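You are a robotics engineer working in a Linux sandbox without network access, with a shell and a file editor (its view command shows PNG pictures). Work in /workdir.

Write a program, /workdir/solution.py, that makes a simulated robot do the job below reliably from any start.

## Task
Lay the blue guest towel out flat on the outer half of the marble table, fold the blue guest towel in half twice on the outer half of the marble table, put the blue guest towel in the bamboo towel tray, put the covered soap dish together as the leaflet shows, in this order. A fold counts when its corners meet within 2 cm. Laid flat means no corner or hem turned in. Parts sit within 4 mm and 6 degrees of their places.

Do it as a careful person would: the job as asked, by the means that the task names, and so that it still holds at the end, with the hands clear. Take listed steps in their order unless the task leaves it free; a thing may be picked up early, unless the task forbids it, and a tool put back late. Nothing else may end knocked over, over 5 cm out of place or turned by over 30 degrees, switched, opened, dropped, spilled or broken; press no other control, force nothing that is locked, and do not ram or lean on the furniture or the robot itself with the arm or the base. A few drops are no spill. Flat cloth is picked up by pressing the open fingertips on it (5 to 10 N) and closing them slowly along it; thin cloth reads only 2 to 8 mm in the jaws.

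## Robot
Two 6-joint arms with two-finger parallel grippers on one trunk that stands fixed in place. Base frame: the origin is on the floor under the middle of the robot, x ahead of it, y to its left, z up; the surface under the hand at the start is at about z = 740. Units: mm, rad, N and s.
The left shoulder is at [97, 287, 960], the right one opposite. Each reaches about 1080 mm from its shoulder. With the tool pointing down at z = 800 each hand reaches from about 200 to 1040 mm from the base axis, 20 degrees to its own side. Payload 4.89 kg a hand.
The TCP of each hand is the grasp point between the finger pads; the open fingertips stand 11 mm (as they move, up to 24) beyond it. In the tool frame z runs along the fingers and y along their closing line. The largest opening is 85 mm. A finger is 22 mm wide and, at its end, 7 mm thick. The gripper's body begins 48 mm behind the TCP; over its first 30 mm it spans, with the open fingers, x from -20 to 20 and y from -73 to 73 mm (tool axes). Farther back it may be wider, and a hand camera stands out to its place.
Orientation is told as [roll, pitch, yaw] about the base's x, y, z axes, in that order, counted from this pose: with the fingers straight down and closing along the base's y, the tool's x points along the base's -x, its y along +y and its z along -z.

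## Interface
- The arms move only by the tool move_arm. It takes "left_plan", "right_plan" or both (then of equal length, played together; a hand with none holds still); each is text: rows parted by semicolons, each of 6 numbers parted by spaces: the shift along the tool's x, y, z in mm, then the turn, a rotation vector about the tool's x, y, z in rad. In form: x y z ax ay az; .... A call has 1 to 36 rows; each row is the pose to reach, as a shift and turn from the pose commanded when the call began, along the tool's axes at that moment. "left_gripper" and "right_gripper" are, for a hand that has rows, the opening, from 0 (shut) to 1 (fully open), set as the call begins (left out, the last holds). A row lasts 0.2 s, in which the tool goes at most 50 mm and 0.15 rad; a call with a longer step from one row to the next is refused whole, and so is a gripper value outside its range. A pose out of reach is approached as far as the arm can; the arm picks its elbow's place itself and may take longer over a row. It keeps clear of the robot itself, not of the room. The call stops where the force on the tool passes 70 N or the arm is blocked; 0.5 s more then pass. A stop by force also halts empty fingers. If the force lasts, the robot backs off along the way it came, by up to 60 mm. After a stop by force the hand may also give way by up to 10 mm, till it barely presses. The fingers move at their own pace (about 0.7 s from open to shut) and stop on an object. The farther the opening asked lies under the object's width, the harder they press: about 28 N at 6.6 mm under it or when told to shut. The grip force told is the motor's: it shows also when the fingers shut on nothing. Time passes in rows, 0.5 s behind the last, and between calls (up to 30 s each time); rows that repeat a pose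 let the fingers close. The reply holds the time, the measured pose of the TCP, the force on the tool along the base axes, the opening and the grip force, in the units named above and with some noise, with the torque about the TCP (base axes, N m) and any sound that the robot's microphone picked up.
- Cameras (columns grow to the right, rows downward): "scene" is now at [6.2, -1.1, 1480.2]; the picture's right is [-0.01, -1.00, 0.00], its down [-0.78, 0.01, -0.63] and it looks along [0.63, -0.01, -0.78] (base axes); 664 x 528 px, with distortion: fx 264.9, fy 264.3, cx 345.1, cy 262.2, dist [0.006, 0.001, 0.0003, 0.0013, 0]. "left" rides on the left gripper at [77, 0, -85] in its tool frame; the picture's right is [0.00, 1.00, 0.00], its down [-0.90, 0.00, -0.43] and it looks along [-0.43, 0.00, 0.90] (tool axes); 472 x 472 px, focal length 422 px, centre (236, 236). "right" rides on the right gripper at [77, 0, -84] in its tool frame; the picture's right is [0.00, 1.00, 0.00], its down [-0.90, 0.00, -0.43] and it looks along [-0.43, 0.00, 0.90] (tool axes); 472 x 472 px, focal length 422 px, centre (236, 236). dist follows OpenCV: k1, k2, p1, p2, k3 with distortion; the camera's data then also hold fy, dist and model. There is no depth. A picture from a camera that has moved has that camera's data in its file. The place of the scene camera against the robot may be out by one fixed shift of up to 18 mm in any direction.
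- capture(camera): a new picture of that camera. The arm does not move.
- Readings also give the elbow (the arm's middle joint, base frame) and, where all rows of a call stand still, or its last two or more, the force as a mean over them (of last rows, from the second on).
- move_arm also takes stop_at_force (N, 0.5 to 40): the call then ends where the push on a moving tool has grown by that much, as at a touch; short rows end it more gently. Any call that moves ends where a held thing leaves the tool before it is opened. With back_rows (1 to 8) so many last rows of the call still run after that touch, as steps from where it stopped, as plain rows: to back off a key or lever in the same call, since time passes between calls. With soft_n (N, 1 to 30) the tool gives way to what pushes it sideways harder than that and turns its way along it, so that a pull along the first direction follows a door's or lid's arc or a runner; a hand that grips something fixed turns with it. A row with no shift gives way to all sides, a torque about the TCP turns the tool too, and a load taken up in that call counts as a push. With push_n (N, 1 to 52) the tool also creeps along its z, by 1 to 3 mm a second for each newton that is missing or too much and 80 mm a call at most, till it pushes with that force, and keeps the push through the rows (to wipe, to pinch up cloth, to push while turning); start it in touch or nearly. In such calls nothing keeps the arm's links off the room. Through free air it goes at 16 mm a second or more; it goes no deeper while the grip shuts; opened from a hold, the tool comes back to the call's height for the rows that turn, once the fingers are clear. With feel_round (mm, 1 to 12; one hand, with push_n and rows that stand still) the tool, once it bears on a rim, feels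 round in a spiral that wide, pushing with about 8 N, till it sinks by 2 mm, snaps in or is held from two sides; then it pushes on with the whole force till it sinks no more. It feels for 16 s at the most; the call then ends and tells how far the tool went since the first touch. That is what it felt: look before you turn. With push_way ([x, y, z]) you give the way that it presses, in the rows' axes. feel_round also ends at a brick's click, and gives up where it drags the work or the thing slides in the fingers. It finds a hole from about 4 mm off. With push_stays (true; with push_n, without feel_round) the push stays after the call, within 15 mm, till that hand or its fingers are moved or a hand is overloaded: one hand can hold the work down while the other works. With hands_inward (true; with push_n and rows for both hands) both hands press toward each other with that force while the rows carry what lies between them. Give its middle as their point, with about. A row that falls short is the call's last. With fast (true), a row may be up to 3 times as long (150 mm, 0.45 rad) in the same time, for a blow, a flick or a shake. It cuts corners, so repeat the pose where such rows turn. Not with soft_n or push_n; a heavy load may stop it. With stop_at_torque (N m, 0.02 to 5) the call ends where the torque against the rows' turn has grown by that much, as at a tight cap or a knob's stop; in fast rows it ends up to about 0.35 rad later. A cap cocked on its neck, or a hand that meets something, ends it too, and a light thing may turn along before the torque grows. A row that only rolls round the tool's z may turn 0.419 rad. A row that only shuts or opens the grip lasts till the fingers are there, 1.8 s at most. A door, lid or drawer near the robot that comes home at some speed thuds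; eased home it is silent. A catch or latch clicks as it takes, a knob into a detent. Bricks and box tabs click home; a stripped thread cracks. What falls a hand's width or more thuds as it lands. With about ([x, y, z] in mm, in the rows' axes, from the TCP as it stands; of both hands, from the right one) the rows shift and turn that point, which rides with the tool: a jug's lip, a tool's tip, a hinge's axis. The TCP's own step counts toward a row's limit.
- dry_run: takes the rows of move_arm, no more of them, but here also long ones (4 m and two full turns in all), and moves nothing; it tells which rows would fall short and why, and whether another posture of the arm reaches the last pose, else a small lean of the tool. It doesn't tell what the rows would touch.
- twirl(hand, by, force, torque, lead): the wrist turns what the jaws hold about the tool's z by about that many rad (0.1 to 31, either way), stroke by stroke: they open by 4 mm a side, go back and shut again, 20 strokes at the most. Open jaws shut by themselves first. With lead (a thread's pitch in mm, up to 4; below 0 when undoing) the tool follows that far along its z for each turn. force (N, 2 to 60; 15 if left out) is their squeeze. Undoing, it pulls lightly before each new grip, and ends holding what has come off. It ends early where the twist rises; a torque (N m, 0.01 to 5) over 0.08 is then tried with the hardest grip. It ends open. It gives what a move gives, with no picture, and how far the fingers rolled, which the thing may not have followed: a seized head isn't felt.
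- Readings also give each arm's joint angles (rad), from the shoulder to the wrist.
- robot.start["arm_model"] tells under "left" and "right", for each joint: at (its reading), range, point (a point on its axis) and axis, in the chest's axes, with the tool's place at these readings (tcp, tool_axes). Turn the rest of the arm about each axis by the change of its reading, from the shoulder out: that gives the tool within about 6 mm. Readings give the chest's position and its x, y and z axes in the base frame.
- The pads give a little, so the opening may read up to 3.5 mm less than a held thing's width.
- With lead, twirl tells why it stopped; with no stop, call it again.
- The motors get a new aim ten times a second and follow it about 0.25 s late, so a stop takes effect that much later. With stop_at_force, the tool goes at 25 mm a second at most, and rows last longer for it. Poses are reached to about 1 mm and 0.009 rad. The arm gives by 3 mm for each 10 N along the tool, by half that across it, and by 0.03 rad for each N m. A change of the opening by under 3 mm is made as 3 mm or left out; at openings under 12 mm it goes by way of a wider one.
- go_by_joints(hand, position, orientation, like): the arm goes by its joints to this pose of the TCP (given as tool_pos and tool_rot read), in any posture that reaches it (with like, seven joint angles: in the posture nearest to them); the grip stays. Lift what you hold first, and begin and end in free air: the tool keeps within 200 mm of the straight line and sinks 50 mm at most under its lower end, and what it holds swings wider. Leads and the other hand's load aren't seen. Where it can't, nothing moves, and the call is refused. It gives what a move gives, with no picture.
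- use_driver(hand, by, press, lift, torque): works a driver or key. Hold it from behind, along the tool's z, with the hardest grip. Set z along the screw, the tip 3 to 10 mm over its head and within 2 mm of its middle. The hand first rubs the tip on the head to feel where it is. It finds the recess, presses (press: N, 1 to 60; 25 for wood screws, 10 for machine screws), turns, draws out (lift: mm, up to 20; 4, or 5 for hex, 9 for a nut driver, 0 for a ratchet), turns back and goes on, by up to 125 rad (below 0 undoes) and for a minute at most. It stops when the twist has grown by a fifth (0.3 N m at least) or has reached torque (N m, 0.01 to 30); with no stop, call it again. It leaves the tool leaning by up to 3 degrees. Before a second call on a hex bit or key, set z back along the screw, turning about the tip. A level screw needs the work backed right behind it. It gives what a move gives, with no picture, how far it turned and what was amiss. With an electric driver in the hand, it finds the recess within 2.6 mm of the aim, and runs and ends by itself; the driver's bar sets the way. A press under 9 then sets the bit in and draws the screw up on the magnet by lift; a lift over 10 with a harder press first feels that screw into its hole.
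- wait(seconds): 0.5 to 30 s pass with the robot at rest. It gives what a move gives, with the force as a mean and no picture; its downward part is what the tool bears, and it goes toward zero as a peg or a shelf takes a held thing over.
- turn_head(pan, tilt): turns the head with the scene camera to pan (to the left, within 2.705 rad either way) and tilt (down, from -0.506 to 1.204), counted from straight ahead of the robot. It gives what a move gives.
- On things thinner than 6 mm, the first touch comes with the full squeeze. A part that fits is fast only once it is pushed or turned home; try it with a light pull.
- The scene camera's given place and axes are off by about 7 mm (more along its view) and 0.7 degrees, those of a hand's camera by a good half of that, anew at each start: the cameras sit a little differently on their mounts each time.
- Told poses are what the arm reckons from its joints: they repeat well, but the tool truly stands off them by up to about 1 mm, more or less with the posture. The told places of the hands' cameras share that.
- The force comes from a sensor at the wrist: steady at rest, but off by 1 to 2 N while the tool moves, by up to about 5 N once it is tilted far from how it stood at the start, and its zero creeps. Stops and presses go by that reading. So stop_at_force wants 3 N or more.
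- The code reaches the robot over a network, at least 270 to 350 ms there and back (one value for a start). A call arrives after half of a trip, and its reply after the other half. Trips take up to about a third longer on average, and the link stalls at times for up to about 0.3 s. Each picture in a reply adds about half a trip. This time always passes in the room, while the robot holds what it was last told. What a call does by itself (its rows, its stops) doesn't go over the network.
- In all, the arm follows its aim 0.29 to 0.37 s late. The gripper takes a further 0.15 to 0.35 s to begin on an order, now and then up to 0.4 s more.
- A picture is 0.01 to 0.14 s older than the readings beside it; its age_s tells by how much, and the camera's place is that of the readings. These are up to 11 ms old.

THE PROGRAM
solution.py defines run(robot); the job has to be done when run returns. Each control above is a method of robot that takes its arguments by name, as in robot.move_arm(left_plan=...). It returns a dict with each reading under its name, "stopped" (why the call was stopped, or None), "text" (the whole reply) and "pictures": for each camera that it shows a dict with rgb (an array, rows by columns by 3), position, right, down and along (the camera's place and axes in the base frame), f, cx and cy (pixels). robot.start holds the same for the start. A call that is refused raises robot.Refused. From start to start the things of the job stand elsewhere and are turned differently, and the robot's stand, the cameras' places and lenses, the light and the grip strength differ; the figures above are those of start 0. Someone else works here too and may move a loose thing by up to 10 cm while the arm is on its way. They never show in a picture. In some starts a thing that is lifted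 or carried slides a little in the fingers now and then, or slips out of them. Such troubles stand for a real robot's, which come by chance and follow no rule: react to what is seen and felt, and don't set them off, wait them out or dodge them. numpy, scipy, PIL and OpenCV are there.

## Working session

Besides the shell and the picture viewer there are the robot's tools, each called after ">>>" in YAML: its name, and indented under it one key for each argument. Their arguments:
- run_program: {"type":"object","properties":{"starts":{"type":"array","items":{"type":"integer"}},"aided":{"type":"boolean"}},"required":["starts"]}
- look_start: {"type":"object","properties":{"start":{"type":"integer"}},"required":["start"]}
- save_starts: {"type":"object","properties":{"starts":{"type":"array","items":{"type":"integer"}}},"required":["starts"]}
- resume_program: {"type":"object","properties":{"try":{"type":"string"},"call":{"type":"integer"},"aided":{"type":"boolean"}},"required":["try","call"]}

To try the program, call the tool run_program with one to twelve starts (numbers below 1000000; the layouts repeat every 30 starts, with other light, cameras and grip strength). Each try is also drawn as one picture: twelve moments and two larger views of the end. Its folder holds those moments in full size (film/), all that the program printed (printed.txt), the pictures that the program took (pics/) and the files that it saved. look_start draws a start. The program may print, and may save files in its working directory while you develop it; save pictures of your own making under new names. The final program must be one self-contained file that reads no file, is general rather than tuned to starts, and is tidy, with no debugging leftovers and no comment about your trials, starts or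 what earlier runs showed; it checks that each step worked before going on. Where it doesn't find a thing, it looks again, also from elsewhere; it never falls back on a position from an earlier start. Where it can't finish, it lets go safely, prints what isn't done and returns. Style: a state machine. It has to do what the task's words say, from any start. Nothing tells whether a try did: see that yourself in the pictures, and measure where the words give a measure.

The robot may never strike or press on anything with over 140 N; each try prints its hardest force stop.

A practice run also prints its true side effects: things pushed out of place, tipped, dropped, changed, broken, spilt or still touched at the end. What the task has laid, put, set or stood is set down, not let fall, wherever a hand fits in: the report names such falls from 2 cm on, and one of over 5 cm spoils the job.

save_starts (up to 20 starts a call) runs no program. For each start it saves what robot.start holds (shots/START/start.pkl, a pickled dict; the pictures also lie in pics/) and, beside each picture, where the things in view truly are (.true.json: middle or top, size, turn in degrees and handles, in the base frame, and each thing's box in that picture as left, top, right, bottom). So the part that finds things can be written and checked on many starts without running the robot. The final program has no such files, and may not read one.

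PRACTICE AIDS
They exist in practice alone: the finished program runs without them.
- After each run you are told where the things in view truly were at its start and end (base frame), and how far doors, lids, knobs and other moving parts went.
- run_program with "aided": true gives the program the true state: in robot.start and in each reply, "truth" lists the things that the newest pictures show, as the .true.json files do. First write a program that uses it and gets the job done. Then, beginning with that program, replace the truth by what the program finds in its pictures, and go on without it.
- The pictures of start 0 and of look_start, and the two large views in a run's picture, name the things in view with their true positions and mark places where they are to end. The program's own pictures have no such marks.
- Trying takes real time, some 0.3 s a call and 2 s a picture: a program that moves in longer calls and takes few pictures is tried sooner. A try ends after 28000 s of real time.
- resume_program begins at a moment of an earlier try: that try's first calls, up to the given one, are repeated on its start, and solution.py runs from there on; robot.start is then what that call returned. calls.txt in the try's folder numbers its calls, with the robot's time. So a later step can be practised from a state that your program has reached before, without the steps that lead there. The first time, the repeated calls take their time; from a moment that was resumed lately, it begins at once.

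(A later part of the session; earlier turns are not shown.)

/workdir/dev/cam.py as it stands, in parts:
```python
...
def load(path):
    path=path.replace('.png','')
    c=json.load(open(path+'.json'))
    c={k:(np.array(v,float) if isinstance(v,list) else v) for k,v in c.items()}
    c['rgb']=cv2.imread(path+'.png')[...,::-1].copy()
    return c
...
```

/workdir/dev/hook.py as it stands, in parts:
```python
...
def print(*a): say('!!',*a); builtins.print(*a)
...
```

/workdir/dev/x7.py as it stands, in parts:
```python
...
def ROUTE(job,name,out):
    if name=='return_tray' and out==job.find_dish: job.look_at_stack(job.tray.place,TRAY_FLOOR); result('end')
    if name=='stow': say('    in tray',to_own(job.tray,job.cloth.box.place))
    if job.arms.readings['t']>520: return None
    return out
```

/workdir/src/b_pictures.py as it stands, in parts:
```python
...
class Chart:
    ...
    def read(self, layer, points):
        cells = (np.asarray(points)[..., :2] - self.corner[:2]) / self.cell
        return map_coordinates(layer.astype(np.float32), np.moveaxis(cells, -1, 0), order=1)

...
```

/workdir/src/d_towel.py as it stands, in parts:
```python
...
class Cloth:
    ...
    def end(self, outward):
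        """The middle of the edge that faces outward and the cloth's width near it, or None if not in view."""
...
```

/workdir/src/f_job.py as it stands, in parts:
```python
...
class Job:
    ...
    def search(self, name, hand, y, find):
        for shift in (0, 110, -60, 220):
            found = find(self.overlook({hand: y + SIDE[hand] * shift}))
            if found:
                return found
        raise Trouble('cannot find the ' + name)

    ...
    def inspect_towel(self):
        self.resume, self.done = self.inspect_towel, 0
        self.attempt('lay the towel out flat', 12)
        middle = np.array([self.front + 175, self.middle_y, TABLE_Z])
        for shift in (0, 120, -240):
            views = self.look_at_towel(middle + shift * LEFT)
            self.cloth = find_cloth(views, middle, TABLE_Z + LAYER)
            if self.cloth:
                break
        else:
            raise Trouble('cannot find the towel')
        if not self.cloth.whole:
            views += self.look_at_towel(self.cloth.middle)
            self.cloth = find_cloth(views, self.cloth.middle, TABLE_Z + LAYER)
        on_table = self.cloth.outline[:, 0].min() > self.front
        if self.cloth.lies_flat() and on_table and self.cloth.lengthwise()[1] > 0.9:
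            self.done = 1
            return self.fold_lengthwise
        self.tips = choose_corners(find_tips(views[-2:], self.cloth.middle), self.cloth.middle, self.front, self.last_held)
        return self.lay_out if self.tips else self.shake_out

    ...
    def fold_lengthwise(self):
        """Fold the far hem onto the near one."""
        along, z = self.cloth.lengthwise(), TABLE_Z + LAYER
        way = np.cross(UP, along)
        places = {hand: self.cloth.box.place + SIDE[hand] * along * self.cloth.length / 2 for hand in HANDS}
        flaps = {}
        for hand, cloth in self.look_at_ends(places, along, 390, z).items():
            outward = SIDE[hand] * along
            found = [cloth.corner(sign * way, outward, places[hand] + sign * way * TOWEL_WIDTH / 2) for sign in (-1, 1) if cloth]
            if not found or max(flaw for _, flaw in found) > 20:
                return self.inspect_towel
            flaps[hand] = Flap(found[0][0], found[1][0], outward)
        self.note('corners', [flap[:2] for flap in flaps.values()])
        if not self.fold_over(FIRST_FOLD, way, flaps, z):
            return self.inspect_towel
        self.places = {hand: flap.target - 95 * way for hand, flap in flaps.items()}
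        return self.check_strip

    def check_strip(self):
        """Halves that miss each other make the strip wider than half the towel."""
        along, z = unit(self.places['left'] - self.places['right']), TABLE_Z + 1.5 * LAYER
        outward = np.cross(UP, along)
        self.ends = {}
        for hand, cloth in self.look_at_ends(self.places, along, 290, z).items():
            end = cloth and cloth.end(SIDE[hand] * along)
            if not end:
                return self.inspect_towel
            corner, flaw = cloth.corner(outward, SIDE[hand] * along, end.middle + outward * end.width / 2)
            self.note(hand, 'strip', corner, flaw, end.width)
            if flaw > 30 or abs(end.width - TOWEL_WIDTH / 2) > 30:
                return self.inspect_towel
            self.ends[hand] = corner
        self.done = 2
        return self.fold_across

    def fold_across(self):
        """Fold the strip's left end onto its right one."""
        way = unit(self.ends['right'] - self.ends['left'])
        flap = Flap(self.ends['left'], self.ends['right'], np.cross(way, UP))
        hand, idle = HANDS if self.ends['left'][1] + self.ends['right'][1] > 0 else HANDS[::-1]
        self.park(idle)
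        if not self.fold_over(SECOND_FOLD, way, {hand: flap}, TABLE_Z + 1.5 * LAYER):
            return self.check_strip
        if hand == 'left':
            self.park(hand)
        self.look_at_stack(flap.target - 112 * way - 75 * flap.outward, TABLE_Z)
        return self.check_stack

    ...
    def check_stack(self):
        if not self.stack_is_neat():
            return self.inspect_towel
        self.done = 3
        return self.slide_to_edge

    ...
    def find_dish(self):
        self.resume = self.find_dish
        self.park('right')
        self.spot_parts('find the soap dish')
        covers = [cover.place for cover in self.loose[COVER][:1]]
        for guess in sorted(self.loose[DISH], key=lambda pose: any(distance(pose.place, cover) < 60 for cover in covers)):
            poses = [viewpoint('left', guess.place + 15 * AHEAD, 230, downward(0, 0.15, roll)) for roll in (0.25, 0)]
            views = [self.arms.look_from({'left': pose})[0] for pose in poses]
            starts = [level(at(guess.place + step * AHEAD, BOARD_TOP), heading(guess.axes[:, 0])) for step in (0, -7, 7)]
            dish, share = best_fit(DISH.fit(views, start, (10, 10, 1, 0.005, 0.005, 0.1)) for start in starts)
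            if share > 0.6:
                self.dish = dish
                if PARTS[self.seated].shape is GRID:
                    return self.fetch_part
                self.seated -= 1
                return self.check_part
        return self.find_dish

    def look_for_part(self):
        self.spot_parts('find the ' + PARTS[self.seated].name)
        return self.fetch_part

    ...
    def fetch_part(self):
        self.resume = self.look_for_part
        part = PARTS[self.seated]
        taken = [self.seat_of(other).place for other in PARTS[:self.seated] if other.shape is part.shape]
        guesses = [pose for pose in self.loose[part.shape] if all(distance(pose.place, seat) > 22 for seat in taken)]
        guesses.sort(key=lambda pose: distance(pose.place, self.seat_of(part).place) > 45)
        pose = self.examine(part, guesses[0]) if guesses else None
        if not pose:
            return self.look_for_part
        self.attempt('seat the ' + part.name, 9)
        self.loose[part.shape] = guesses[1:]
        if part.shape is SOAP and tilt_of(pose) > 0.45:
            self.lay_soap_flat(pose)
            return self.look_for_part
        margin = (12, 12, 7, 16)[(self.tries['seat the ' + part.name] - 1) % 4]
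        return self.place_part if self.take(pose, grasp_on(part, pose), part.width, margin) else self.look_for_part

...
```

>>> run_program:
  starts: [10,26,24,3,18,7,0,25,4,20,29,23]
  aided: true

```text
start 10: the program ran to its end; ended at 367 s after 209 calls; force stops 0; side effects: none; picture: runs/017_start10/film.png
truly, at the start (base frame, mm): blue guest towel middle [487.0, 90.0, 763.0], its own corners [[586.0, 13.0, 743.0], [470.0, 50.0, 743.0], [376.0, -4.0, 757.0], [494.0, 233.0, 768.0]], 24% lying open; outer half of the marble table top [513.0, 50.0, 740.0], turned 90.0 degrees; tray top [438.0, -337.0, 746.0], turned -88.0 degrees; bamboo drain grid middle [399.0, 442.0, 759.0], turned 164.0 degrees; lavender guest soap middle [362.0, 355.0, 759.0], turned -86.0 degrees; lavender guest soap middle [428.0, 355.0, 759.0], turned -93.0 degrees; china soap dish cover middle [633.0, 405.0, 787.0], turned -90.0 degrees; china soap dish middle [520.0, 405.0, 758.0], turned -90.0 degrees; soap board middle [508.0, 405.0, 744.0], turned -90.0 degrees; bamboo towel tray middle [438.0, -337.0, 754.0], turned -88.0 degrees; soap dish leaflet middle [824.0, 206.0, 873.0], turned -90.0 degrees
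truly, at the end (base frame, mm): blue guest towel middle [449.0, -336.0, 758.0], its own corners [[378.0, -435.0, 754.0], [378.0, -423.0, 749.0], [381.0, -444.0, 769.0], [376.0, -448.0, 750.0]], 27% lying open; outer half of the marble table top [513.0, 50.0, 740.0], turned 90.0 degrees; tray top [439.0, -337.0, 746.0], turned -88.0 degrees; china soap dish cover middle [521.0, 405.0, 795.0], turned -90.0 degrees; china soap dish middle [520.0, 405.0, 758.0], turned -90.0 degrees; soap board middle [508.0, 405.0, 744.0], turned -90.0 degrees; bamboo towel tray middle [439.0, -337.0, 754.0], turned -88.0 degrees; soap dish leaflet middle [824.0, 206.0, 873.0], turned -90.0 degrees

start 26: the program ran to its end; ended at 425 s after 226 calls; force stops 0; side effects: none; picture: runs/017_start26/film.png
truly, at the start (base frame, mm): blue guest towel middle [506.0, 39.0, 761.0], its own corners [[603.0, -35.0, 743.0], [497.0, 3.0, 743.0], [374.0, -34.0, 747.0], [518.0, 199.0, 747.0]], 32% lying open; outer half of the marble table top [513.0, 50.0, 740.0], turned 90.0 degrees; tray top [438.0, -273.0, 746.0], turned -88.0 degrees; bamboo drain grid middle [413.0, 506.0, 758.0], turned -3.0 degrees; lavender guest soap middle [347.0, 334.0, 759.0], turned 91.0 degrees; lavender guest soap middle [441.0, 322.0, 759.0], turned -82.0 degrees; china soap dish cover middle [682.0, 491.0, 785.0], turned -168.0 degrees; china soap dish middle [520.0, 405.0, 758.0], turned -90.0 degrees; soap dish leaflet middle [782.0, 57.0, 873.0], turned -72.0 degrees; soap board middle [508.0, 405.0, 744.0], turned -90.0 degrees; bamboo towel tray middle [438.0, -273.0, 754.0], turned -88.0 degrees
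truly, at the end (base frame, mm): blue guest towel middle [447.0, -281.0, 759.0], its own corners [[387.0, -396.0, 754.0], [390.0, -388.0, 749.0], [385.0, -384.0, 769.0], [380.0, -398.0, 758.0]], 26% lying open; outer half of the marble table top [513.0, 50.0, 740.0], turned 90.0 degrees; tray top [440.0, -276.0, 746.0], turned -88.0 degrees; china soap dish cover middle [518.0, 407.0, 795.0], turned -90.0 degrees; china soap dish middle [517.0, 407.0, 758.0], turned -90.0 degrees; soap board middle [508.0, 405.0, 744.0], turned -90.0 degrees; bamboo towel tray middle [440.0, -276.0, 754.0], turned -88.0 degrees

start 24: the program ran to its end; ended at 444 s after 237 calls; force stops 0; side effects: none; picture: runs/017_start24/film.png
truly, at the start (base frame, mm): blue guest towel middle [494.0, 95.0, 762.0], its own corners [[600.0, 31.0, 743.0], [488.0, 53.0, 743.0], [404.0, 0.0, 776.0], [489.0, 255.0, 747.0]], 29% lying open; outer half of the marble table top [513.0, 100.0, 740.0], turned 90.0 degrees; tray top [442.0, -218.0, 746.0], turned -89.0 degrees; bamboo drain grid middle [410.0, 485.0, 759.0], turned 176.0 degrees; lavender guest soap middle [350.0, 396.0, 759.0], turned -119.0 degrees; lavender guest soap middle [437.0, 395.0, 759.0], turned 74.0 degrees; china soap dish cover middle [665.0, 528.0, 786.0], turned -162.0 degrees; china soap dish middle [520.0, 455.0, 758.0], turned -90.0 degrees; soap board middle [508.0, 455.0, 744.0], turned -90.0 degrees; bamboo towel tray middle [442.0, -218.0, 754.0], turned -89.0 degrees
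truly, at the end (base frame, mm): blue guest towel middle [448.0, -236.0, 760.0], its own corners [[372.0, -333.0, 757.0], [368.0, -324.0, 749.0], [373.0, -334.0, 768.0], [383.0, -344.0, 758.0]], 25% lying open; outer half of the marble table top [513.0, 100.0, 740.0], turned 90.0 degrees; tray top [441.0, -217.0, 746.0], turned -89.0 degrees; china soap dish cover middle [520.0, 454.0, 795.0], turned -90.0 degrees; china soap dish middle [520.0, 456.0, 758.0], turned -90.0 degrees; soap board middle [508.0, 455.0, 744.0], turned -90.0 degrees; bamboo towel tray middle [441.0, -217.0, 754.0], turned -89.0 degrees; soap dish leaflet middle [814.0, 216.0, 873.0], turned -89.0 degrees
Interrupted: stopped in row 5 (left hand): the held thing left the tool; the commanded pose is now the measured one

start 3: the program ran to its end; ended at 207 s after 107 calls; force stops 0; side effects: gs tray was pushed out of place; gs towel is still touched; picture: runs/017_start3/film.png
truly, at the start (base frame, mm): blue guest towel middle [493.0, 239.0, 760.0], its own corners [[583.0, 142.0, 743.0], [472.0, 199.0, 743.0], [368.0, 186.0, 777.0], [546.0, 397.0, 749.0]], 31% lying open; outer half of the marble table top [513.0, 200.0, 740.0], turned 90.0 degrees; tray top [444.0, -179.0, 746.0], turned -89.0 degrees; lavender guest soap middle [329.0, 451.0, 756.0], turned -164.0 degrees; lavender guest soap middle [371.0, 533.0, 759.0], turned -166.0 degrees; china soap dish cover middle [633.0, 555.0, 787.0], turned -90.0 degrees; china soap dish middle [520.0, 555.0, 758.0], turned -90.0 degrees; soap board middle [508.0, 555.0, 744.0], turned -90.0 degrees; soap dish leaflet middle [792.0, 217.0, 873.0], turned -107.0 degrees; bamboo towel tray middle [444.0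, -179.0, 754.0], turned -89.0 degrees
truly, at the end (base frame, mm): blue guest towel middle [340.0, 293.0, 754.0], its own corners [[268.0, 160.0, 750.0], [268.0, 172.0, 739.0], [346.0, 397.0, 778.0], [351.0, 167.0, 757.0]], 29% lying open; outer half of the marble table top [513.0, 200.0, 740.0], turned 90.0 degrees; lavender guest soap middle [371.0, 533.0, 759.0], turned -166.0 degrees; china soap dish cover middle [633.0, 555.0, 787.0], turned -90.0 degrees; soap board middle [508.0, 555.0, 744.0], turned -90.0 degrees; china soap dish middle [520.0, 555.0, 758.0], turned -90.0 degrees
Interrupted: the right hand fell short
Interrupted: the right hand fell short
Interrupted: the right hand fell short
Interrupted: the right hand fell short
Interrupted: the right hand fell short
Interrupted: the right hand fell short
Interrupted: the right hand fell short
Interrupted: the right hand fell short
Interrupted: the right hand fell short
Interrupted: the right hand fell short
Interrupted: the right hand fell short
Giving up: could not move freely
Could not tidy up: the right hand fell short
Not done: put the towel in the tray
Not done: put the soap dish together

start 18: the program ran to its end; ended at 459 s after 239 calls; force stops 4, the hardest at 70 N; side effects: none; picture: runs/017_start18/film.png
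truly, at the start (base frame, mm): blue guest towel middle [575.0, 110.0, 761.0], its own corners [[660.0, 19.0, 743.0], [555.0, 76.0, 743.0], [445.0, 69.0, 786.0], [617.0, 269.0, 748.0]], 32% lying open; outer half of the marble table top [563.0, 50.0, 740.0], turned 90.0 degrees; tray top [493.0, -341.0, 746.0], turned -90.0 degrees; bamboo drain grid middle [469.0, 475.0, 755.0], turned -110.0 degrees; lavender guest soap middle [397.0, 326.0, 759.0], turned 21.0 degrees; lavender guest soap middle [478.0, 355.0, 759.0], turned -93.0 degrees; china soap dish cover middle [683.0, 405.0, 787.0], turned -90.0 degrees; china soap dish middle [570.0, 405.0, 758.0], turned -90.0 degrees; soap board middle [558.0, 405.0, 744.0], turned -90.0 degrees; bamboo towel tray middle [493.0, -341.0, 754.0], turned -90.0 degrees
truly, at the end (base frame, mm): blue guest towel middle [557.0, 161.0, 752.0], its own corners [[624.0, -22.0, 745.0], [610.0, 113.0, 744.0], [504.0, 121.0, 743.0], [383.0, 255.0, 743.0]], 45% lying open; outer half of the marble table top [563.0, 50.0, 740.0], turned 90.0 degrees; tray top [495.0, -341.0, 746.0], turned -90.0 degrees; bamboo drain grid middle [469.0, 476.0, 755.0], turned -110.0 degrees; lavender guest soap middle [397.0, 326.0, 759.0], turned 19.0 degrees; lavender guest soap middle [474.0, 363.0, 759.0], turned -91.0 degrees; china soap dish cover middle [669.0, 405.0, 787.0], turned -83.0 degrees; china soap dish middle [691.0, 276.0, 755.0], turned -135.0 degrees; bamboo towel tray middle [495.0, -341.0, 754.0], turned -90.0 degrees; soap board middle [558.0, 406.0, 744.0], turned -90.0 degrees; soap dish leaflet middle [884.0, 192.0, 873.0], turned -100.0 degrees
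Interrupted: stopped in row 7 (right hand): the arm was blocked (forearm on something outside); the commanded pose is now the measured one
Interrupted: stopped in row 11 (left hand): the arm was blocked (arm near the other arm); the commanded pose is now the measured one
Interrupted: stopped in row 4 (left hand): the force on the tool passed its limit at 70 N (the readings are from after the stop); the commanded pose is now the measured one
Interrupted: stopped in row 3 (left hand): the held thing left the tool; the commanded pose is now the measured one
Interrupted: stopped in row 4 (left hand): the force on the tool passed its limit at 70 N (the readings are from after the stop); the commanded pose is now the measured one
Interrupted: stopped in row 4 (left hand): the force on the tool passed its limit at 70 N (the readings are from after the stop); the commanded pose is now the measured one
Interrupted: the left hand fell short
Interrupted: stopped in row 4 (left hand): the force on the tool passed its limit at 70 N (the readings are from after the stop); the commanded pose is now the measured one
Giving up: could not lay the towel out flat
Not done: lay the towel out flat
Not done: fold the towel in half
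Not done: fold the towel in half again
Not done: put the towel in the tray
Not done: put the soap dish together

start 7: the program ran to its end; ended at 314 s after 167 calls; force stops 1, the hardest at 70 N; side effects: none; picture: runs/017_start7/film.png
truly, at the start (base frame, mm): blue guest towel middle [593.0, 151.0, 761.0], its own corners [[701.0, 86.0, 743.0], [588.0, 108.0, 743.0], [473.0, 56.0, 747.0], [582.0, 313.0, 747.0]], 32% lying open; outer half of the marble table top [563.0, 150.0, 740.0], turned 90.0 degrees; tray top [481.0, -205.0, 746.0], turned -90.0 degrees; bamboo drain grid middle [459.0, 597.0, 755.0], turned 127.0 degrees; lavender guest soap middle [408.0, 439.0, 759.0], turned -19.0 degrees; lavender guest soap middle [478.0, 455.0, 759.0], turned -93.0 degrees; china soap dish cover middle [683.0, 505.0, 787.0], turned -90.0 degrees; china soap dish middle [570.0, 505.0, 758.0], turned -90.0 degrees; soap board middle [558.0, 505.0, 744.0], turned -90.0 degrees; bamboo towel tray middle [481.0, -205.0, 754.0], turned -90.0 degrees; soap dish leaflet middle [868.0, 221.0, 873.0], turned -84.0 degrees
truly, at the end (base frame, mm): blue guest towel middle [542.0, 350.0, 761.0], its own corners [[580.0, 365.0, 743.0], [684.0, 349.0, 743.0], [378.0, 367.0, 743.0], [414.0, 362.0, 743.0]], 26% lying open; outer half of the marble table top [563.0, 150.0, 740.0], turned 90.0 degrees; tray top [483.0, -205.0, 746.0], turned -90.0 degrees; bamboo drain grid middle [459.0, 597.0, 755.0], turned 127.0 degrees; lavender guest soap middle [408.0, 439.0, 759.0], turned -19.0 degrees; lavender guest soap middle [478.0, 455.0, 759.0], turned -93.0 degrees; china soap dish cover middle [683.0, 505.0, 787.0], turned -90.0 degrees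; china soap dish middle [570.0, 505.0, 758.0], turned -90.0 degrees; soap board middle [558.0, 505.0, 744.0], turned -90.0 degrees; bamboo towel tray middle [483.0, -205.0, 754.0], turned -90.0 degrees; soap dish leaflet middle [868.0, 221.0, 873.0], turned -84.0 degrees
Interrupted: stopped in row 4 (right hand): the arm was blocked (forearm on something outside); the commanded pose is now the measured one
Interrupted: the left hand fell short
Interrupted: stopped in row 16 (left hand): the arm was blocked (arm near the other arm); the commanded pose is now the measured one
Interrupted: stopped in row 4 (left hand): the force on the tool passed its limit at 70 N (the readings are from after the stop); the commanded pose is now the measured one
Interrupted: the left hand fell short
Interrupted: the left hand fell short
Interrupted: the left hand fell short
Interrupted: the left hand fell short
Interrupted: the left hand fell short
Interrupted: the left hand fell short
Interrupted: the left hand fell short
Giving up: could not move freely
Not done: lay the towel out flat
Not done: fold the towel in half
Not done: fold the towel in half again
Not done: put the towel in the tray
Not done: put the soap dish together

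start 0: the program ran to its end; ended at 319 s after 172 calls; force stops 0; side effects: none; picture: runs/017_start0/film.png
truly, at the start (base frame, mm): blue guest towel middle [611.0, -11.0, 762.0], its own corners [[713.0, -77.0, 743.0], [600.0, -56.0, 743.0], [502.0, -104.0, 759.0], [613.0, 149.0, 748.0]], 29% lying open; outer half of the marble table top [613.0, 0.0, 740.0], turned 90.0 degrees; tray top [527.0, -401.0, 746.0], turned -90.0 degrees; bamboo drain grid middle [512.0, 440.0, 755.0], turned -120.0 degrees; lavender guest soap middle [429.0, 292.0, 757.0], turned -98.0 degrees; lavender guest soap middle [515.0, 263.0, 759.0], turned 147.0 degrees; china soap dish cover middle [744.0, 455.0, 786.0], turned -105.0 degrees; china soap dish middle [620.0, 355.0, 758.0], turned -90.0 degrees; soap board middle [608.0, 355.0, 744.0], turned -90.0 degrees; bamboo towel tray middle [527.0, -401.0, 754.0], turned -90.0 degrees
truly, at the end (base frame, mm): blue guest towel middle [535.0, -404.0, 757.0], its own corners [[462.0, -506.0, 754.0], [464.0, -492.0, 749.0], [457.0, -506.0, 769.0], [463.0, -515.0, 758.0]], 27% lying open; outer half of the marble table top [613.0, 0.0, 740.0], turned 90.0 degrees; tray top [526.0, -401.0, 746.0], turned -90.0 degrees; china soap dish cover middle [621.0, 355.0, 795.0], turned -90.0 degrees; china soap dish middle [620.0, 355.0, 758.0], turned -90.0 degrees; soap board middle [608.0, 355.0, 744.0], turned -90.0 degrees; bamboo towel tray middle [526.0, -401.0, 754.0], turned -90.0 degrees; soap dish leaflet middle [910.0, 115.0, 873.0], turned -94.0 degrees

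start 25: the program ran to its end; ended at 317 s after 172 calls; force stops 0; side effects: none; picture: runs/017_start25/film.png
truly, at the start (base frame, mm): blue guest towel middle [716.0, 62.0, 761.0], its own corners [[812.0, -18.0, 743.0], [706.0, 21.0, 743.0], [590.0, -9.0, 773.0], [727.0, 218.0, 747.0]], 31% lying open; outer half of the marble table top [713.0, 0.0, 740.0], turned 90.0 degrees; tray top [646.0, -409.0, 746.0], turned -89.0 degrees; bamboo drain grid middle [584.0, 451.0, 755.0], turned -144.0 degrees; lavender guest soap middle [840.0, 317.0, 759.0], turned 96.0 degrees; lavender guest soap middle [582.0, 293.0, 759.0], turned -152.0 degrees; china soap dish cover middle [863.0, 438.0, 785.0], turned 17.0 degrees; china soap dish middle [720.0, 355.0, 758.0], turned -90.0 degrees; soap board middle [708.0, 355.0, 744.0], turned -90.0 degrees; bamboo towel tray middle [646.0, -409.0, 754.0], turned -89.0 degrees
truly, at the end (base frame, mm): blue guest towel middle [651.0, -395.0, 763.0], its own corners [[582.0, -509.0, 749.0], [608.0, -368.0, 749.0], [571.0, -517.0, 761.0], [569.0, -524.0, 749.0]], 26% lying open; outer half of the marble table top [713.0, 0.0, 740.0], turned 90.0 degrees; tray top [647.0, -409.0, 746.0], turned -88.0 degrees; china soap dish cover middle [721.0, 355.0, 795.0], turned 90.0 degrees; china soap dish middle [720.0, 355.0, 758.0], turned -90.0 degrees; soap board middle [708.0, 355.0, 744.0], turned -90.0 degrees; bamboo towel tray middle [647.0, -409.0, 754.0], turned -88.0 degrees; soap dish leaflet middle [1003.0, 61.0, 873.0], turned -89.0 degrees

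start 4: the program ran to its end; ended at 310 s after 174 calls; force stops 0; side effects: none; picture: runs/017_start4/film.png
truly, at the start (base frame, mm): blue guest towel middle [607.0, 2.0, 762.0], its own corners [[706.0, -71.0, 743.0], [595.0, -28.0, 743.0], [503.0, -64.0, 778.0], [642.0, 167.0, 746.0]], 29% lying open; outer half of the marble table top [613.0, 50.0, 740.0], turned 90.0 degrees; tray top [547.0, -306.0, 746.0], turned -89.0 degrees; bamboo drain grid middle [533.0, 346.0, 755.0], turned -91.0 degrees; lavender guest soap middle [427.0, 380.0, 757.0], turned 127.0 degrees; lavender guest soap middle [718.0, 331.0, 759.0], turned 85.0 degrees; china soap dish cover middle [759.0, 468.0, 787.0], turned 151.0 degrees; china soap dish middle [620.0, 405.0, 758.0], turned -90.0 degrees; soap board middle [608.0, 405.0, 744.0], turned -90.0 degrees; bamboo towel tray middle [547.0, -306.0, 754.0], turned -89.0 degrees
truly, at the end (base frame, mm): blue guest towel middle [550.0, -314.0, 757.0], its own corners [[479.0, -424.0, 757.0], [478.0, -416.0, 751.0], [477.0, -408.0, 768.0], [481.0, -426.0, 763.0]], 27% lying open; outer half of the marble table top [613.0, 50.0, 740.0], turned 90.0 degrees; tray top [547.0, -307.0, 746.0], turned -90.0 degrees; china soap dish cover middle [621.0, 404.0, 795.0], turned 90.0 degrees; china soap dish middle [620.0, 405.0, 758.0], turned -90.0 degrees; soap board middle [608.0, 405.0, 744.0], turned -90.0 degrees; bamboo towel tray middle [547.0, -307.0, 754.0], turned -90.0 degrees; soap dish leaflet middle [939.0, 150.0, 873.0], turned -95.0 degrees

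start 20: the program ran to its end; ended at 318 s after 173 calls; force stops 0; side effects: none; picture: runs/017_start20/film.png
truly, at the start (base frame, mm): blue guest towel middle [640.0, 104.0, 759.0], its own corners [[742.0, 25.0, 743.0], [632.0, 61.0, 743.0], [521.0, 22.0, 768.0], [629.0, 261.0, 746.0]], 32% lying open; outer half of the marble table top [613.0, 150.0, 740.0], turned 90.0 degrees; tray top [525.0, -195.0, 746.0], turned -89.0 degrees; bamboo drain grid middle [495.0, 596.0, 755.0], turned 88.0 degrees; lavender guest soap middle [470.0, 405.0, 758.0], turned -116.0 degrees; lavender guest soap middle [536.0, 471.0, 759.0], turned -26.0 degrees; china soap dish cover middle [793.0, 589.0, 783.0], turned 106.0 degrees; bamboo towel tray middle [525.0, -195.0, 754.0], turned -89.0 degrees; china soap dish middle [620.0, 505.0, 758.0], turned -90.0 degrees; soap board middle [608.0, 505.0, 744.0], turned -90.0 degrees
truly, at the end (base frame, mm): blue guest towel middle [530.0, -208.0, 757.0], its own corners [[457.0, -317.0, 751.0], [459.0, -306.0, 749.0], [452.0, -302.0, 768.0], [455.0, -319.0, 760.0]], 26% lying open; outer half of the marble table top [613.0, 150.0, 740.0], turned 90.0 degrees; tray top [527.0, -195.0, 746.0], turned -89.0 degrees; china soap dish cover middle [621.0, 506.0, 795.0], turned 90.0 degrees; china soap dish middle [620.0, 505.0, 758.0], turned -90.0 degrees; soap board middle [608.0, 505.0, 744.0], turned -90.0 degrees; bamboo towel tray middle [527.0, -195.0, 754.0], turned -89.0 degrees

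start 29: the program ran to its end; ended at 307 s after 172 calls; force stops 0; side effects: none; picture: runs/017_start29/film.png
truly, at the start (base frame, mm): blue guest towel middle [704.0, -4.0, 760.0], its own corners [[803.0, -79.0, 743.0], [696.0, -45.0, 743.0], [600.0, -83.0, 780.0], [720.0, 162.0, 747.0]], 30% lying open; outer half of the marble table top [713.0, 50.0, 740.0], turned 90.0 degrees; tray top [630.0, -346.0, 746.0], turned -89.0 degrees; bamboo drain grid middle [580.0, 495.0, 759.0], turned -160.0 degrees; lavender guest soap middle [623.0, 254.0, 751.0], turned 104.0 degrees; lavender guest soap middle [631.0, 342.0, 759.0], turned 8.0 degrees; china soap dish cover middle [851.0, 478.0, 785.0], turned 99.0 degrees; china soap dish middle [720.0, 405.0, 758.0], turned -90.0 degrees; soap board middle [708.0, 405.0, 744.0], turned -90.0 degrees; bamboo towel tray middle [630.0, -346.0, 754.0], turned -89.0 degrees
truly, at the end (base frame, mm): blue guest towel middle [636.0, -347.0, 757.0], its own corners [[565.0, -441.0, 752.0], [571.0, -427.0, 749.0], [556.0, -450.0, 761.0], [555.0, -468.0, 749.0]], 29% lying open; outer half of the marble table top [713.0, 50.0, 740.0], turned 90.0 degrees; tray top [632.0, -346.0, 746.0], turned -89.0 degrees; china soap dish cover middle [721.0, 405.0, 795.0], turned 90.0 degrees; china soap dish middle [720.0, 405.0, 758.0], turned -90.0 degrees; soap board middle [708.0, 405.0, 744.0], turned -90.0 degrees; bamboo towel tray middle [632.0, -346.0, 754.0], turned -89.0 degrees; soap dish leaflet middle [969.0, 49.0, 873.0], turned -85.0 degrees

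start 23: the program ran to its end; ended at 372 s after 197 calls; force stops 0; side effects: none; picture: runs/017_start23/film.png
truly, at the start (base frame, mm): blue guest towel middle [726.0, 19.0, 762.0], its own corners [[806.0, -70.0, 743.0], [706.0, -13.0, 742.0], [620.0, -37.0, 775.0], [781.0, 179.0, 747.0]], 30% lying open; tray top [635.0, -295.0, 746.0], turned -91.0 degrees; bamboo drain grid middle [568.0, 488.0, 755.0], turned -126.0 degrees; lavender guest soap middle [562.0, 382.0, 759.0], turned -107.0 degrees; lavender guest soap middle [628.0, 355.0, 759.0], turned -93.0 degrees; china soap dish cover middle [833.0, 405.0, 787.0], turned -90.0 degrees; bamboo towel tray middle [635.0, -295.0, 754.0], turned -91.0 degrees; china soap dish middle [720.0, 405.0, 758.0], turned -90.0 degrees; soap board middle [708.0, 405.0, 744.0], turned -90.0 degrees
truly, at the end (base frame, mm): blue guest towel middle [634.0, -299.0, 759.0], its own corners [[553.0, -380.0, 756.0], [556.0, -364.0, 753.0], [544.0, -388.0, 763.0], [552.0, -401.0, 749.0]], 28% lying open; outer half of the marble table top [713.0, 50.0, 740.0], turned 90.0 degrees; tray top [634.0, -295.0, 746.0], turned -92.0 degrees; china soap dish cover middle [720.0, 405.0, 795.0], turned -90.0 degrees; china soap dish middle [720.0, 405.0, 758.0], turned -90.0 degrees; soap board middle [708.0, 405.0, 744.0], turned -90.0 degrees; bamboo towel tray middle [634.0, -295.0, 754.0], turned -92.0 degrees
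```

```bash
cd /workdir; for s in 10 26 24 3 18 7 0 25 4 20 29 23; do echo "== $s: $(grep -E '^[a-z_]+ \(call' runs/017_start$s/log.txt | awk '{print $1}' | sed 's/inspect_towel/I/;s/lay_out/L/;s/fold_lengthwise/F1/;s/check_strip/cs/;s/fold_across/F2/;s/check_stack/ck/;s/slide_to_edge/E/;s/fetch_part/f/;s/place_part/p/;s/check_part/c/;s/recover/R/;s/look_for_part/lk/;s/find_dish/D/' | grep -vE 'survey|surround|make_room|return_tray' | tr '\n' ' ')"; grep -E "RESULT (F1|F2|slide|clamped|laid|stow)|NOTE lean|in tray|stack" runs/017_start$s/log.txt | grep -v "call" | sed 's/RESULT //; s/ \+/ /g; s/\[ /[/g; s/base.*spread/sp/' | cut -c1-75 | paste -sd'|' ; done
```

```text
== 10: I L I L I F1 cs F2 ck E stow check_tray D f p c f p c f p c f p c f p c finish 
F1 left [-5 -16 11] right [2 -13 6] base [337 229 743] [330 -213 749]|F2 [1 -11 5] [-1 -32 2] [8 -25 20] sp 32| stack 237.9 153.1 True|slide_to_edge [-1 -12 7] [-2 -33 4] [1 -26 23] sp 33| NOTE lean 48.7|clamped [-2 -10 11] [3 -24 23] [3 -25 31] sp 25|laid [-2 -7 18] [2 -20 34] [3 -19 39] sp 20|stow [1 -12 5] [-2 -25 1] [3 -21 20] sp 25| stack 236.9 151.1 True| in tray [-2.5 -12.7 19.1]
== 26: I L I F1 cs F2 ck E stow check_tray D f p c f p c f p c f p c f lk f p c f p c f p c finish 
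F1 left [-5 -11 16] right [-7 -6 11] base [354 258 743] [352 -184 743]|F2 [-7 -5 6] [-11 -10 10] [-2 6 21] sp 18| stack 229.0 152.0 True|slide_to_edge [-7 -5 9] [-12 -11 12] [-4 6 23] sp 19| NOTE lean 48.7|clamped [-7 -10 10] [-13 -12 19] [-5 -5 13] sp 18|laid [-7 -7 10] [-13 -9 20] [-5 -2 13] sp 16|stow [-3 -8 5] [-10 -10 9] [-5 4 20] sp 15| stack 231.8 150.2 True| in tray [-6.2 -9.6 18.9]
== 24: I L I L I F1 cs F2 ck E stow check_tray D f p c f p c f p c f p c f p c f p R lk f p c finish 
F1 left [8 -12 9] right [3 -8 16] base [334 273 743] [332 -167 743]|F2 [3 -7 9] [7 -15 13] [-2 -4 20] sp 17| stack 231.0 154.0 True|slide_to_edge [-3 -8 16] [3 -15 18] [-8 -5 26] sp 15| NOTE lean 48.7|clamped [0 -10 11] [6 -18 19] [-6 -9 18] sp 19|laid [0 -7 11] [6 -14 20] [-5 -6 18] sp 15|stow [3 -9 8] [14 -19 9] [4 -9 19] sp 24| stack 224.1 155.8 True| in tray [-17.5 -5.9 19.1]
== 3: I L I L I F1 cs F2 ck E R R R R R R R R R R R 
F1 left [90 -9 13] right [59 -13 19] base [317 342 744] [338 -95 751]|F2 [3 -11 8] [84 1 10] [67 228 44] sp 247| stack 273.6 160.4 True
== 18: I L I F1 cs F2 ck E stow R I L I L R I L I L R I L R I L R I L R I L R I L I L R I finish 
F1 left [-7 -12 14] right [-4 -13 11] base [379 267 743] [375 -170 743]|F2 [-3 -13 7] [4 -19 11] [9 -7 19] sp 19| stack 231.0 151.5 True|slide_to_edge [-8 -12 10] [-2 -18 14] [1 -6 27] sp 18| NOTE lean 65.9
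== 7: I L I F1 cs F2 ck E stow R I L R I L R I L R I L R I L R I L R I L R I L R I L R I L R finish 
F1 left [-8 -15 9] right [-1 -13 11] base [384 360 743] [384 -79 743]|F2 [-1 -13 4] [-3 -22 8] [3 -12 17] sp 22| stack 236.5 149.6 True|slide_to_edge [-4 -13 6] [-8 -21 9] [-5 -11 22] sp 22| NOTE lean 65.9
== 0: I L I F1 cs F2 ck E stow check_tray D f p c f p c f p c f p c finish 
F1 left [-1 -14 10] right [-1 -9 11] base [427 202 743] [425 -241 743]|F2 [-1 -9 6] [1 -23 10] [0 -12 19] sp 23| stack 237.6 153.2 True|slide_to_edge [-7 -9 9] [-6 -22 13] [-10 -12 22] sp 23| NOTE lean 48.7|clamped [-6 -12 11] [-4 -24 23] [-9 -18 24] sp 24|laid [-6 -11 13] [-4 -21 27] [-9 -13 26] sp 21|stow [-1 -13 5] [-1 -23 9] [-7 -13 20] sp 23| stack 235.0 151.3 True| in tray [-2.5 -10.1 19. ]
== 25: I L I F1 cs F2 ck E stow check_tray D f p c f p c f p c f p c finish 
F1 left [-5 -17 12] right [-1 -16 11] base [541 228 743] [536 -217 743]|F2 [-2 -16 2] [-12 -36 0] [-3 -32 12] sp 38| stack 238.6 157.2 True|slide_to_edge [-4 -16 4] [-11 -36 -1] [-10 -31 14] sp 38| NOTE lean 57.3|clamped [-5 -8 20] [-4 -11 22] [-11 -24 36] sp 26|laid [-27 -126 27] [-25 -128 30] [-32 -136 47] sp 140|stow [-27 -141 0] [-39 -155 0] [-37 -149 12] sp 160| stack 242.0 161.9 True| in tray [0. -8.9 19. ]
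== 4: I L I F1 cs F2 ck E stow check_tray D f p c f p c f p c f p c finish 
F1 left [0 -10 11] right [-3 -12 11] base [442 276 743] [430 -167 745]|F2 [-4 -10 7] [-1 -15 12] [-1 0 19] sp 15| stack 231.2 149.6 True|slide_to_edge [-8 -11 8] [-8 -15 14] [-11 -1 22] sp 17| NOTE lean 65.9|clamped [-8 -26 11] [-7 -29 18] [-10 -16 15] sp 30|laid [-8 -18 22] [-6 -17 29] [-10 -6 19] sp 20|stow [0 -8 6] [3 -10 12] [-2 9 17] sp 20| stack 230.4 149.2 True| in tray [-7.2 -6.3 19.2]
== 20: I L I F1 cs F2 ck E stow check_tray D f p c f p c f p c f p c finish 
F1 left [-3 -13 10] right [-1 -10 9] base [435 341 743] [426 -101 745]|F2 [-2 -10 6] [-5 -11 11] [-1 4 18] sp 16| stack 229.0 150.2 True|slide_to_edge [-4 -10 6] [-8 -11 10] [-8 4 18] sp 15| NOTE lean 48.7|clamped [1 -3 3] [-8 -25 19] [-9 -11 20] sp 26|laid [3 -4 5] [-7 -25 26] [-8 -9 22] sp 26|stow [-2 -11 2] [-4 -13 11] [-7 4 19] sp 17| stack 231.8 151.8 True| in tray [-13.4 -5.6 18.9]
== 29: I L I F1 cs F2 ck E stow check_tray D f p c f p c f p c f p c finish 
F1 left [-3 -14 10] right [-1 -15 13] base [540 207 743] [534 -235 743]|F2 [-1 -14 3] [-3 -42 6] [1 -19 14] sp 42| stack 240.0 154.0 True|slide_to_edge [-5 -14 6] [-6 -40 2] [-7 -19 17] sp 40| NOTE lean 43.0|clamped [-5 -7 18] [7 -7 16] [-12 -17 35] sp 21|laid [-5 -2 23] [6 -3 22] [-12 -13 41] sp 21|stow [-6 -14 4] [-16 -40 0] [-15 -22 12] sp 43| stack 243.5 152.1 True| in tray [-6.3 -4.3 18.9]
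== 23: I L I L I F1 cs F2 ck E stow check_tray D f p c f p c f lk f p c f p c finish 
F1 left [0 -17 12] right [6 -15 20] base [543 294 743] [531 -148 743]|F2 [2 -16 4] [3 -43 0] [4 -31 12] sp 43| stack 239.9 154.4 True|slide_to_edge [-21 -14 17] [-20 -41 15] [-26 -29 26] sp 46| NOTE lean 65.9|clamped [-8 -11 24] [12 -16 27] [-14 -28 39] sp 31|laid [-4 -9 23] [17 -15 29] [-9 -19 44] sp 26|stow [-3 -17 3] [-5 -38 -4] [-12 -25 10] sp 38| stack 231.1 158.1 True| in tray [-5.4 -0.3 19.1]
```

```bash
cd /workdir && for s in 26 20 4 0 7 10 25 29 23; do echo "== $s"; sed -n '/^check_strip/,/^check_stack/p' runs/017_start$s/log.txt | grep -E "NOTE|towel|push_n|w[0-9]\.|w1[0-9]\." | tail -n +2 | sed 's/ \+/ /g; s/\[ /[/g; s/ | r \[[^w]*w85[.0-9]*//; s/array//g' | awk '/push_n/{l=$0;next}{if(l){print l;l=""};print}' | grep -v " 1[0-9] [lr] " | cut -c1-130; done
```

```text
== 26
 NOTE left strip [351.5 257.1 749.8] 7.5 139.1
 NOTE right strip [346.7 -188.5 749.8] 1.3 144.6
 60 115.5 2 l [405.8 236.2 770.3] F[1 0 8] w8.4 push_n 
 towel [[340, -166, 754], [346, -161, 743], [364, 13, 882], [366, 27, 902]] 0.27
 NOTE left S0 [342. -166.4 749.8] 228.7 50.3 50.3
 63 123.3 7 l [398.2 -63.6 861.1] F[0 0 0] w7.6 
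 towel [[340, -166, 754], [346, -161, 743], [357, -41, 831], [358, -30, 854]] 0.27
 NOTE left S1 [342.7 -165.9 749.8] 188.5
 65 126.4 8 l [398.4 -115.6 792.4] F[0 0 1] w7.1 
 NOTE end [([398.4, -115.6, 768.5])]
 towel [[340, -167, 749], [347, -162, 743], [345, -156, 764], [336, -172, 753]] 0.27
== 20
 NOTE left strip [432.9 339. 749.8] 4.0 144.5
 NOTE right strip [423.3 -112.1 749.8] 3.3 144.5
 59 112.2 2 l [488.4 318.7 769.9] F[-2 0 8] w11.9 push_n 
 towel [[422, -88, 754], [423, -79, 745], [442, 103, 880], [439, 105, 903]] 0.27
 NOTE left S0 [422.8 -90. 749.8] 232.6 47.0 47.0
 62 119.7 7 l [480.5 10.7 863.1] F[-1 0 1] w11.6 
 towel [[422, -88, 754], [423, -79, 745], [437, 40, 832], [436, 40, 854]] 0.27
 NOTE left S1 [422.9 -90.2 749.8] 180.2
 NOTE end [([478.8, -43.5, 768.9])]
 towel [[421, -90, 750], [423, -80, 744], [422, -76, 762], [418, -91, 755]] 0.26
== 4
 NOTE left strip [439.8 275.7 749.8] 6.0 143.6
 NOTE right strip [425.1 -180.2 749.8] 5.6 144.4
 60 111.2 2 l [495. 253.9 769.1] F[0 -1 8] w10.1 push_n 
 towel [[424, -152, 756], [427, -142, 745], [447, 34, 882], [451, 40, 900]] 0.27
 NOTE left S0 [423.8 -153.2 749.8] 232.6 47.2 47.2
 63 118.5 7 l [482.3 -53.5 863.4] F[1 0 0] w9.1 
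 towel [[424, -152, 756], [427, -142, 745], [440, -29, 833], [444, -24, 852]] 0.27
 NOTE left S1 [424.2 -153.1 749.8] 187.9
 65 121.8 9 l [480.5 -108.2 793. ] F[0 1 0] w9.1 
 NOTE end [([480.5, -108.2, 769.2])]
 towel [[424, -158, 751], [428, -148, 744], [427, -148, 763], [427, -163, 756]] 0.26
== 0
 NOTE left strip [426. 199.5 749.8] 3.4 144.9
 NOTE right strip [425.5 -251.4 749.8] 3.1 143.1
 59 113.0 2 r [482.3 179.4 769.8] F[2 -1 9] w11.5 push_n 
 towel [[422, -228, 754], [424, -219, 743], [442, -34, 886], [441, -37, 908]] 0.28
 NOTE right S0 [424.3 -228.3 749.8] 244.9 28.4 28.4
 62 120.6 7 r [480.8 -142.2 873.5] F[1 1 0] w11.1 
 towel [[422, -228, 754], [424, -219, 743], [439, -112, 847], [439, -116, 870]] 0.27
 NOTE right S1 [424.5 -229. 749.8] 176.7
 NOTE end [([479.5, -200.1, 769.5])]
 towel [[424, -237, 749], [425, -228, 743], [425, -240, 762], [426, -251, 753]] 0.27
== 7
 NOTE left strip [378.7 363.8 749.8] 11.7 146.0
 NOTE right strip [382.1 -91.8 749.8] 5.1 143.4
 60 109.4 2 l [435.7 343.6 769.7] F[1 -2 8] w12.5 push_n 
 towel [[381, -72, 754], [382, -58, 743], [399, 127, 885], [389, 125, 911]] 0.28
 NOTE left S0 [380.9 -72.9 749.8] 246.6 30.0 30.0
 63 116.9 7 l [434.7 15.6 871.9] F[0 1 1] w12.1 
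 towel [[381, -72, 754], [382, -59, 743], [396, 43, 846], [386, 37, 872]] 0.26
 NOTE left S1 [382.3 -73.6 749.8] 176.8
 NOTE end [([437.1, -42.3, 769. ])]
 towel [[382, -82, 747], [383, -69, 743], [386, -81, 760], [380, -91, 751]] 0.27
== 10
 NOTE left strip [334.1 228.2 749.8] 7.3 148.0
 NOTE right strip [331.2 -228.1 749.8] 5.7 143.0
 77 142.8 2 l [389.7 207.8 769.9] F[1 -2 8] w13.3 push_n 
 towel [[328, -202, 755], [326, -189, 749], [351, -21, 886], [340, -14, 911]] 0.28
 NOTE left S0 [328.9 -204.2 749.8] 247.5 27.0 27.0
 80 150.1 7 l [384.3 -119.8 874.6] F[0 0 1] w12.8 
 towel [[328, -202, 755], [326, -189, 749], [348, -103, 848], [338, -99, 875]] 0.25
 NOTE left S1 [328.1 -204.7 749.8] 172.5
 NOTE end [([383.4, -177.9, 769. ])]
 towel [[326, -201, 748], [325, -190, 743], [333, -215, 763], [324, -222, 745]] 0.28
== 25
 NOTE left strip [538.2 229.7 749.8] 6.5 145.5
 NOTE right strip [533.4 -234.6 749.8] 5.3 142.0
 60 111.3 2 r [593.9 209.8 771. ] F[1 1 7] w7.2 push_n 
 towel [[529, -204, 754], [530, -188, 743], [573, -1, 879], [536, -24, 923]] 0.27
 NOTE right S0 [528.7 -205.2 749.8] 247.1 27.5 27.5
 63 119.1 8 r [585.7 -120.5 873.6] F[0 1 0] w7.2 
 towel [[529, -205, 754], [530, -188, 743], [564, -83, 841], [530, -119, 885]] 0.24
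 NOTE right S1 None None
 NOTE end [([584.5, -177.9, 768.8])]
 towel [[528, -205, 745], [530, -189, 743], [527, -221, 755], [518, -225, 743]] 0.28
== 29
 NOTE left strip [538.9 206.3 749.8] 5.8 146.0
 NOTE right strip [532.7 -251.2 749.8] 6.0 142.9
 59 113.2 2 r [595. 184.9 769.8] F[1 0 8] w9.7 push_n 
 towel [[529, -225, 756], [530, -210, 743], [543, -62, 886], [550, -31, 894]] 0.27
 NOTE right S0 [531.4 -226.1 749.8] 241.6 35.0 35.0
 62 120.6 7 r [587.4 -135.4 869.8] F[1 0 0] w8.4 
 towel [[529, -225, 756], [530, -210, 743], [542, -137, 840], [547, -107, 852]] 0.26
 NOTE right S1 [531.5 -225.5 749.8] 175.3
 NOTE end [([585.5, -191.3, 769.6])]
 towel [[529, -226, 746], [530, -212, 743], [531, -231, 757], [527, -254, 749]] 0.29
== 23
 NOTE left strip [543.6 294.1 749.8] 2.3 143.0
 NOTE right strip [533.2 -163.8 749.8] 3.8 141.0
 72 141.2 2 l [599.3 272.8 769.7] F[2 -3 7] w6.7 push_n 
 towel [[535, -138, 763], [528, -123, 743], [549, 35, 904], [541, 30, 921]] 0.27
 NOTE left S0 [534.3 -140.9 749.8] 249.5 25.5 25.5
 75 149.0 8 l [590.9 -58.5 875. ] F[0 -1 -1] w6.4 
 towel [[535, -138, 763], [528, -123, 743], [546, -53, 867], [539, -60, 885]] 0.24
 NOTE left S1 [533.3 -139.6 749.8] 177.6
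 NOTE end [([589.1, -115. , 769. ])]
 towel [[530, -139, 747], [528, -123, 743], [532, -154, 755], [531, -166, 743]] 0.28
```

```bash
cd /workdir/dev && cat > f2.py <<'E'
import sys,re,glob,numpy as np
num=lambda s:[float(x) for x in re.findall(r'-?\d+\.?\d*',s)]
for run in sys.argv[1].split(','):
  for d in sorted(glob.glob(f'/workdir/runs/{run}_*')):
    T=open(d+'/log.txt').read(); head=T.split('\n')[0][:24]
    for m in re.finditer(r'^fold_across.*?RESULT F2[^\n]*',T,re.S|re.M):
        b=m.group(0)
        try:
            s0=re.search(r'NOTE (\w+) S0 (.*)',b); v=num(s0.group(2)); end=num(re.search(r'NOTE end (.*)',b).group(1)); r=num(b.split('RESULT F2')[1])
        except Exception: continue
        w=re.findall(r'w([\d.]+) push_n',b)[-1]; li,ui,t,base=np.reshape(r[:12],(4,3))
        f1=num(T[:m.start()].split('RESULT F1')[-1].split('\n')[0])
        print('%-28s %s w %5s est %5.1f | t %4.0f ui %4.0f  x: t %3.0f ui %3.0f | F1L %s  ui-t %3.0f sp %.0f'%(d[-11:].split('/')[-1].replace('_start',':')+head[8:],s0.group(1)[0],w,v[-2] if len(v)>4 else -1,end[1]-base[1]-t[1],end[1]-base[1]-ui[1],end[0]-base[0]-t[0],end[0]-base[0]-ui[0],f1[:2],ui[1]-t[1],r[12]))
E
python3 f2.py 015,017
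python3 - <<'E'
from lib import *
ims=[]
for s in (20,26,0,10,23,29):
    L=[e for e in pickle.load(open(f'/workdir/runs/017_start{s}/log.pkl','rb')) if e['tag']=='fold_across']
    ims.append(np.vstack([cv2.resize(e['pic']['rgb'],None,fx=.55,fy=.55,interpolation=cv2.INTER_AREA) for e in L[:3]]))
cv2.imwrite('a.png',np.hstack(ims)[...,::-1])
E
```

```text
015:0(45, 0.0, 50)           r w  12.8 est  49.9 | t   41 ui   56  x: t  42 ui  40 | F1L [-3.0, -9.0]  ui-t -15 sp 15
015:1(45, 0.5, 50)           l w  12.9 est  48.6 | t   33 ui   49  x: t  45 ui  47 | F1L [-5.0, -8.0]  ui-t -16 sp 16
015:10 (75, 0.3, 50)         l w   9.6 est  48.6 | t   36 ui   53  x: t  78 ui  77 | F1L [3.0, -5.0]  ui-t -17 sp 17
015:12 (60, 0.4, 50)         l w  11.2 est  49.5 | t   40 ui   55  x: t  54 ui  57 | F1L [-5.0, -9.0]  ui-t -15 sp 15
015:13 (60, 0.4, 64)         l w   8.2 est  59.4 | t   57 ui   72  x: t  60 ui  61 | F1L [-5.0, -9.0]  ui-t -15 sp 19
015:16 (60, 0.4, 50)         l w   8.7 est  51.4 | t   39 ui   57  x: t  55 ui  60 | F1L [-4.0, -6.0]  ui-t -18 sp 19
015:18 (60, 0, 64)           l w   9.6 est  60.2 | t   59 ui   75  x: t  56 ui  59 | F1L [-8.0, -7.0]  ui-t -16 sp 20
015:24 (45, 0.5, 50)         l w   9.7 est  43.8 | t   41 ui   59  x: t  38 ui  41 | F1L [-2.0, -5.0]  ui-t -18 sp 18
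015:25 (60, 0, 50)           r w  13.6 est  27.1 | t   32 ui   48  x: t  60 ui  61 | F1L [-5.0, -5.0]  ui-t -16 sp 23
015:3(60, 0, 50)             l w  13.2 est  22.2 | t   34 ui   48  x: t  64 ui  62 | F1L [-3.0, -9.0]  ui-t -14 sp 37
015:4(75, 0, 50)             l w   9.4 est  48.5 | t   38 ui   54  x: t  72 ui  72 | F1L [-5.0, -9.0]  ui-t -16 sp 16
015:7(45, 0.5, 64)           l w   9.0 est  52.5 | t  -29 ui  -10  x: t  42 ui  47 | F1L [-7.0, -11.0]  ui-t -19 sp 93
017:0(0.85,)                 r w  11.5 est  28.4 | t   40 ui   51  x: t  54 ui  54 | F1L [-1.0, -14.0]  ui-t -11 sp 23
017:10 (1.15, 1.05, 0.       l w  13.3 est  27.0 | t   37 ui   44  x: t  50 ui  59 | F1L [-5.0, -16.0]  ui-t  -7 sp 32
017:18 (1.15, 1.05, 0.       l w   9.6 est  44.8 | t   45 ui   57  x: t  43 ui  48 | F1L [-7.0, -12.0]  ui-t -12 sp 19
017:20 (0.85,)               l w  11.9 est  47.0 | t   32 ui   48  x: t  57 ui  61 | F1L [-3.0, -13.0]  ui-t -15 sp 16
017:23 (1.15, 1.05, 0.       l w   6.7 est  25.5 | t   39 ui   51  x: t  57 ui  58 | F1L [0.0, -17.0]  ui-t -12 sp 43
017:24 (1.15, 1.05, 0.       l w   8.1 est  38.8 | t   41 ui   52  x: t  59 ui  50 | F1L [8.0, -12.0]  ui-t -11 sp 17
017:25 (1.0,)                r w   7.2 est  27.5 | t   43 ui   47  x: t  58 ui  66 | F1L [-5.0, -17.0]  ui-t  -4 sp 38
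017:26 (1.15, 1.05, 0.       l w   8.4 est  50.3 | t   40 ui   56  x: t  53 ui  62 | F1L [-5.0, -11.0]  ui-t -16 sp 18
017:29 (0.75,)               r w   9.7 est  35.0 | t   40 ui   63  x: t  54 ui  58 | F1L [-3.0, -14.0]  ui-t -23 sp 42
017:3(1.15, 1.05, 0.9        l w   8.2 est  59.1 | t -178 ui   49  x: t -12 ui -29 | F1L [90.0, -9.0]  ui-t -227 sp 247
017:4(1.15, 1.05, 0.9        l w  10.1 est  47.2 | t   40 ui   55  x: t  54 ui  54 | F1L [0.0, -10.0]  ui-t -15 sp 15
017:7(1.15, 1.05, 0.9        l w  12.5 est  30.0 | t   39 ui   49  x: t  51 ui  57 | F1L [-8.0, -15.0]  ui-t -10 sp 22
```

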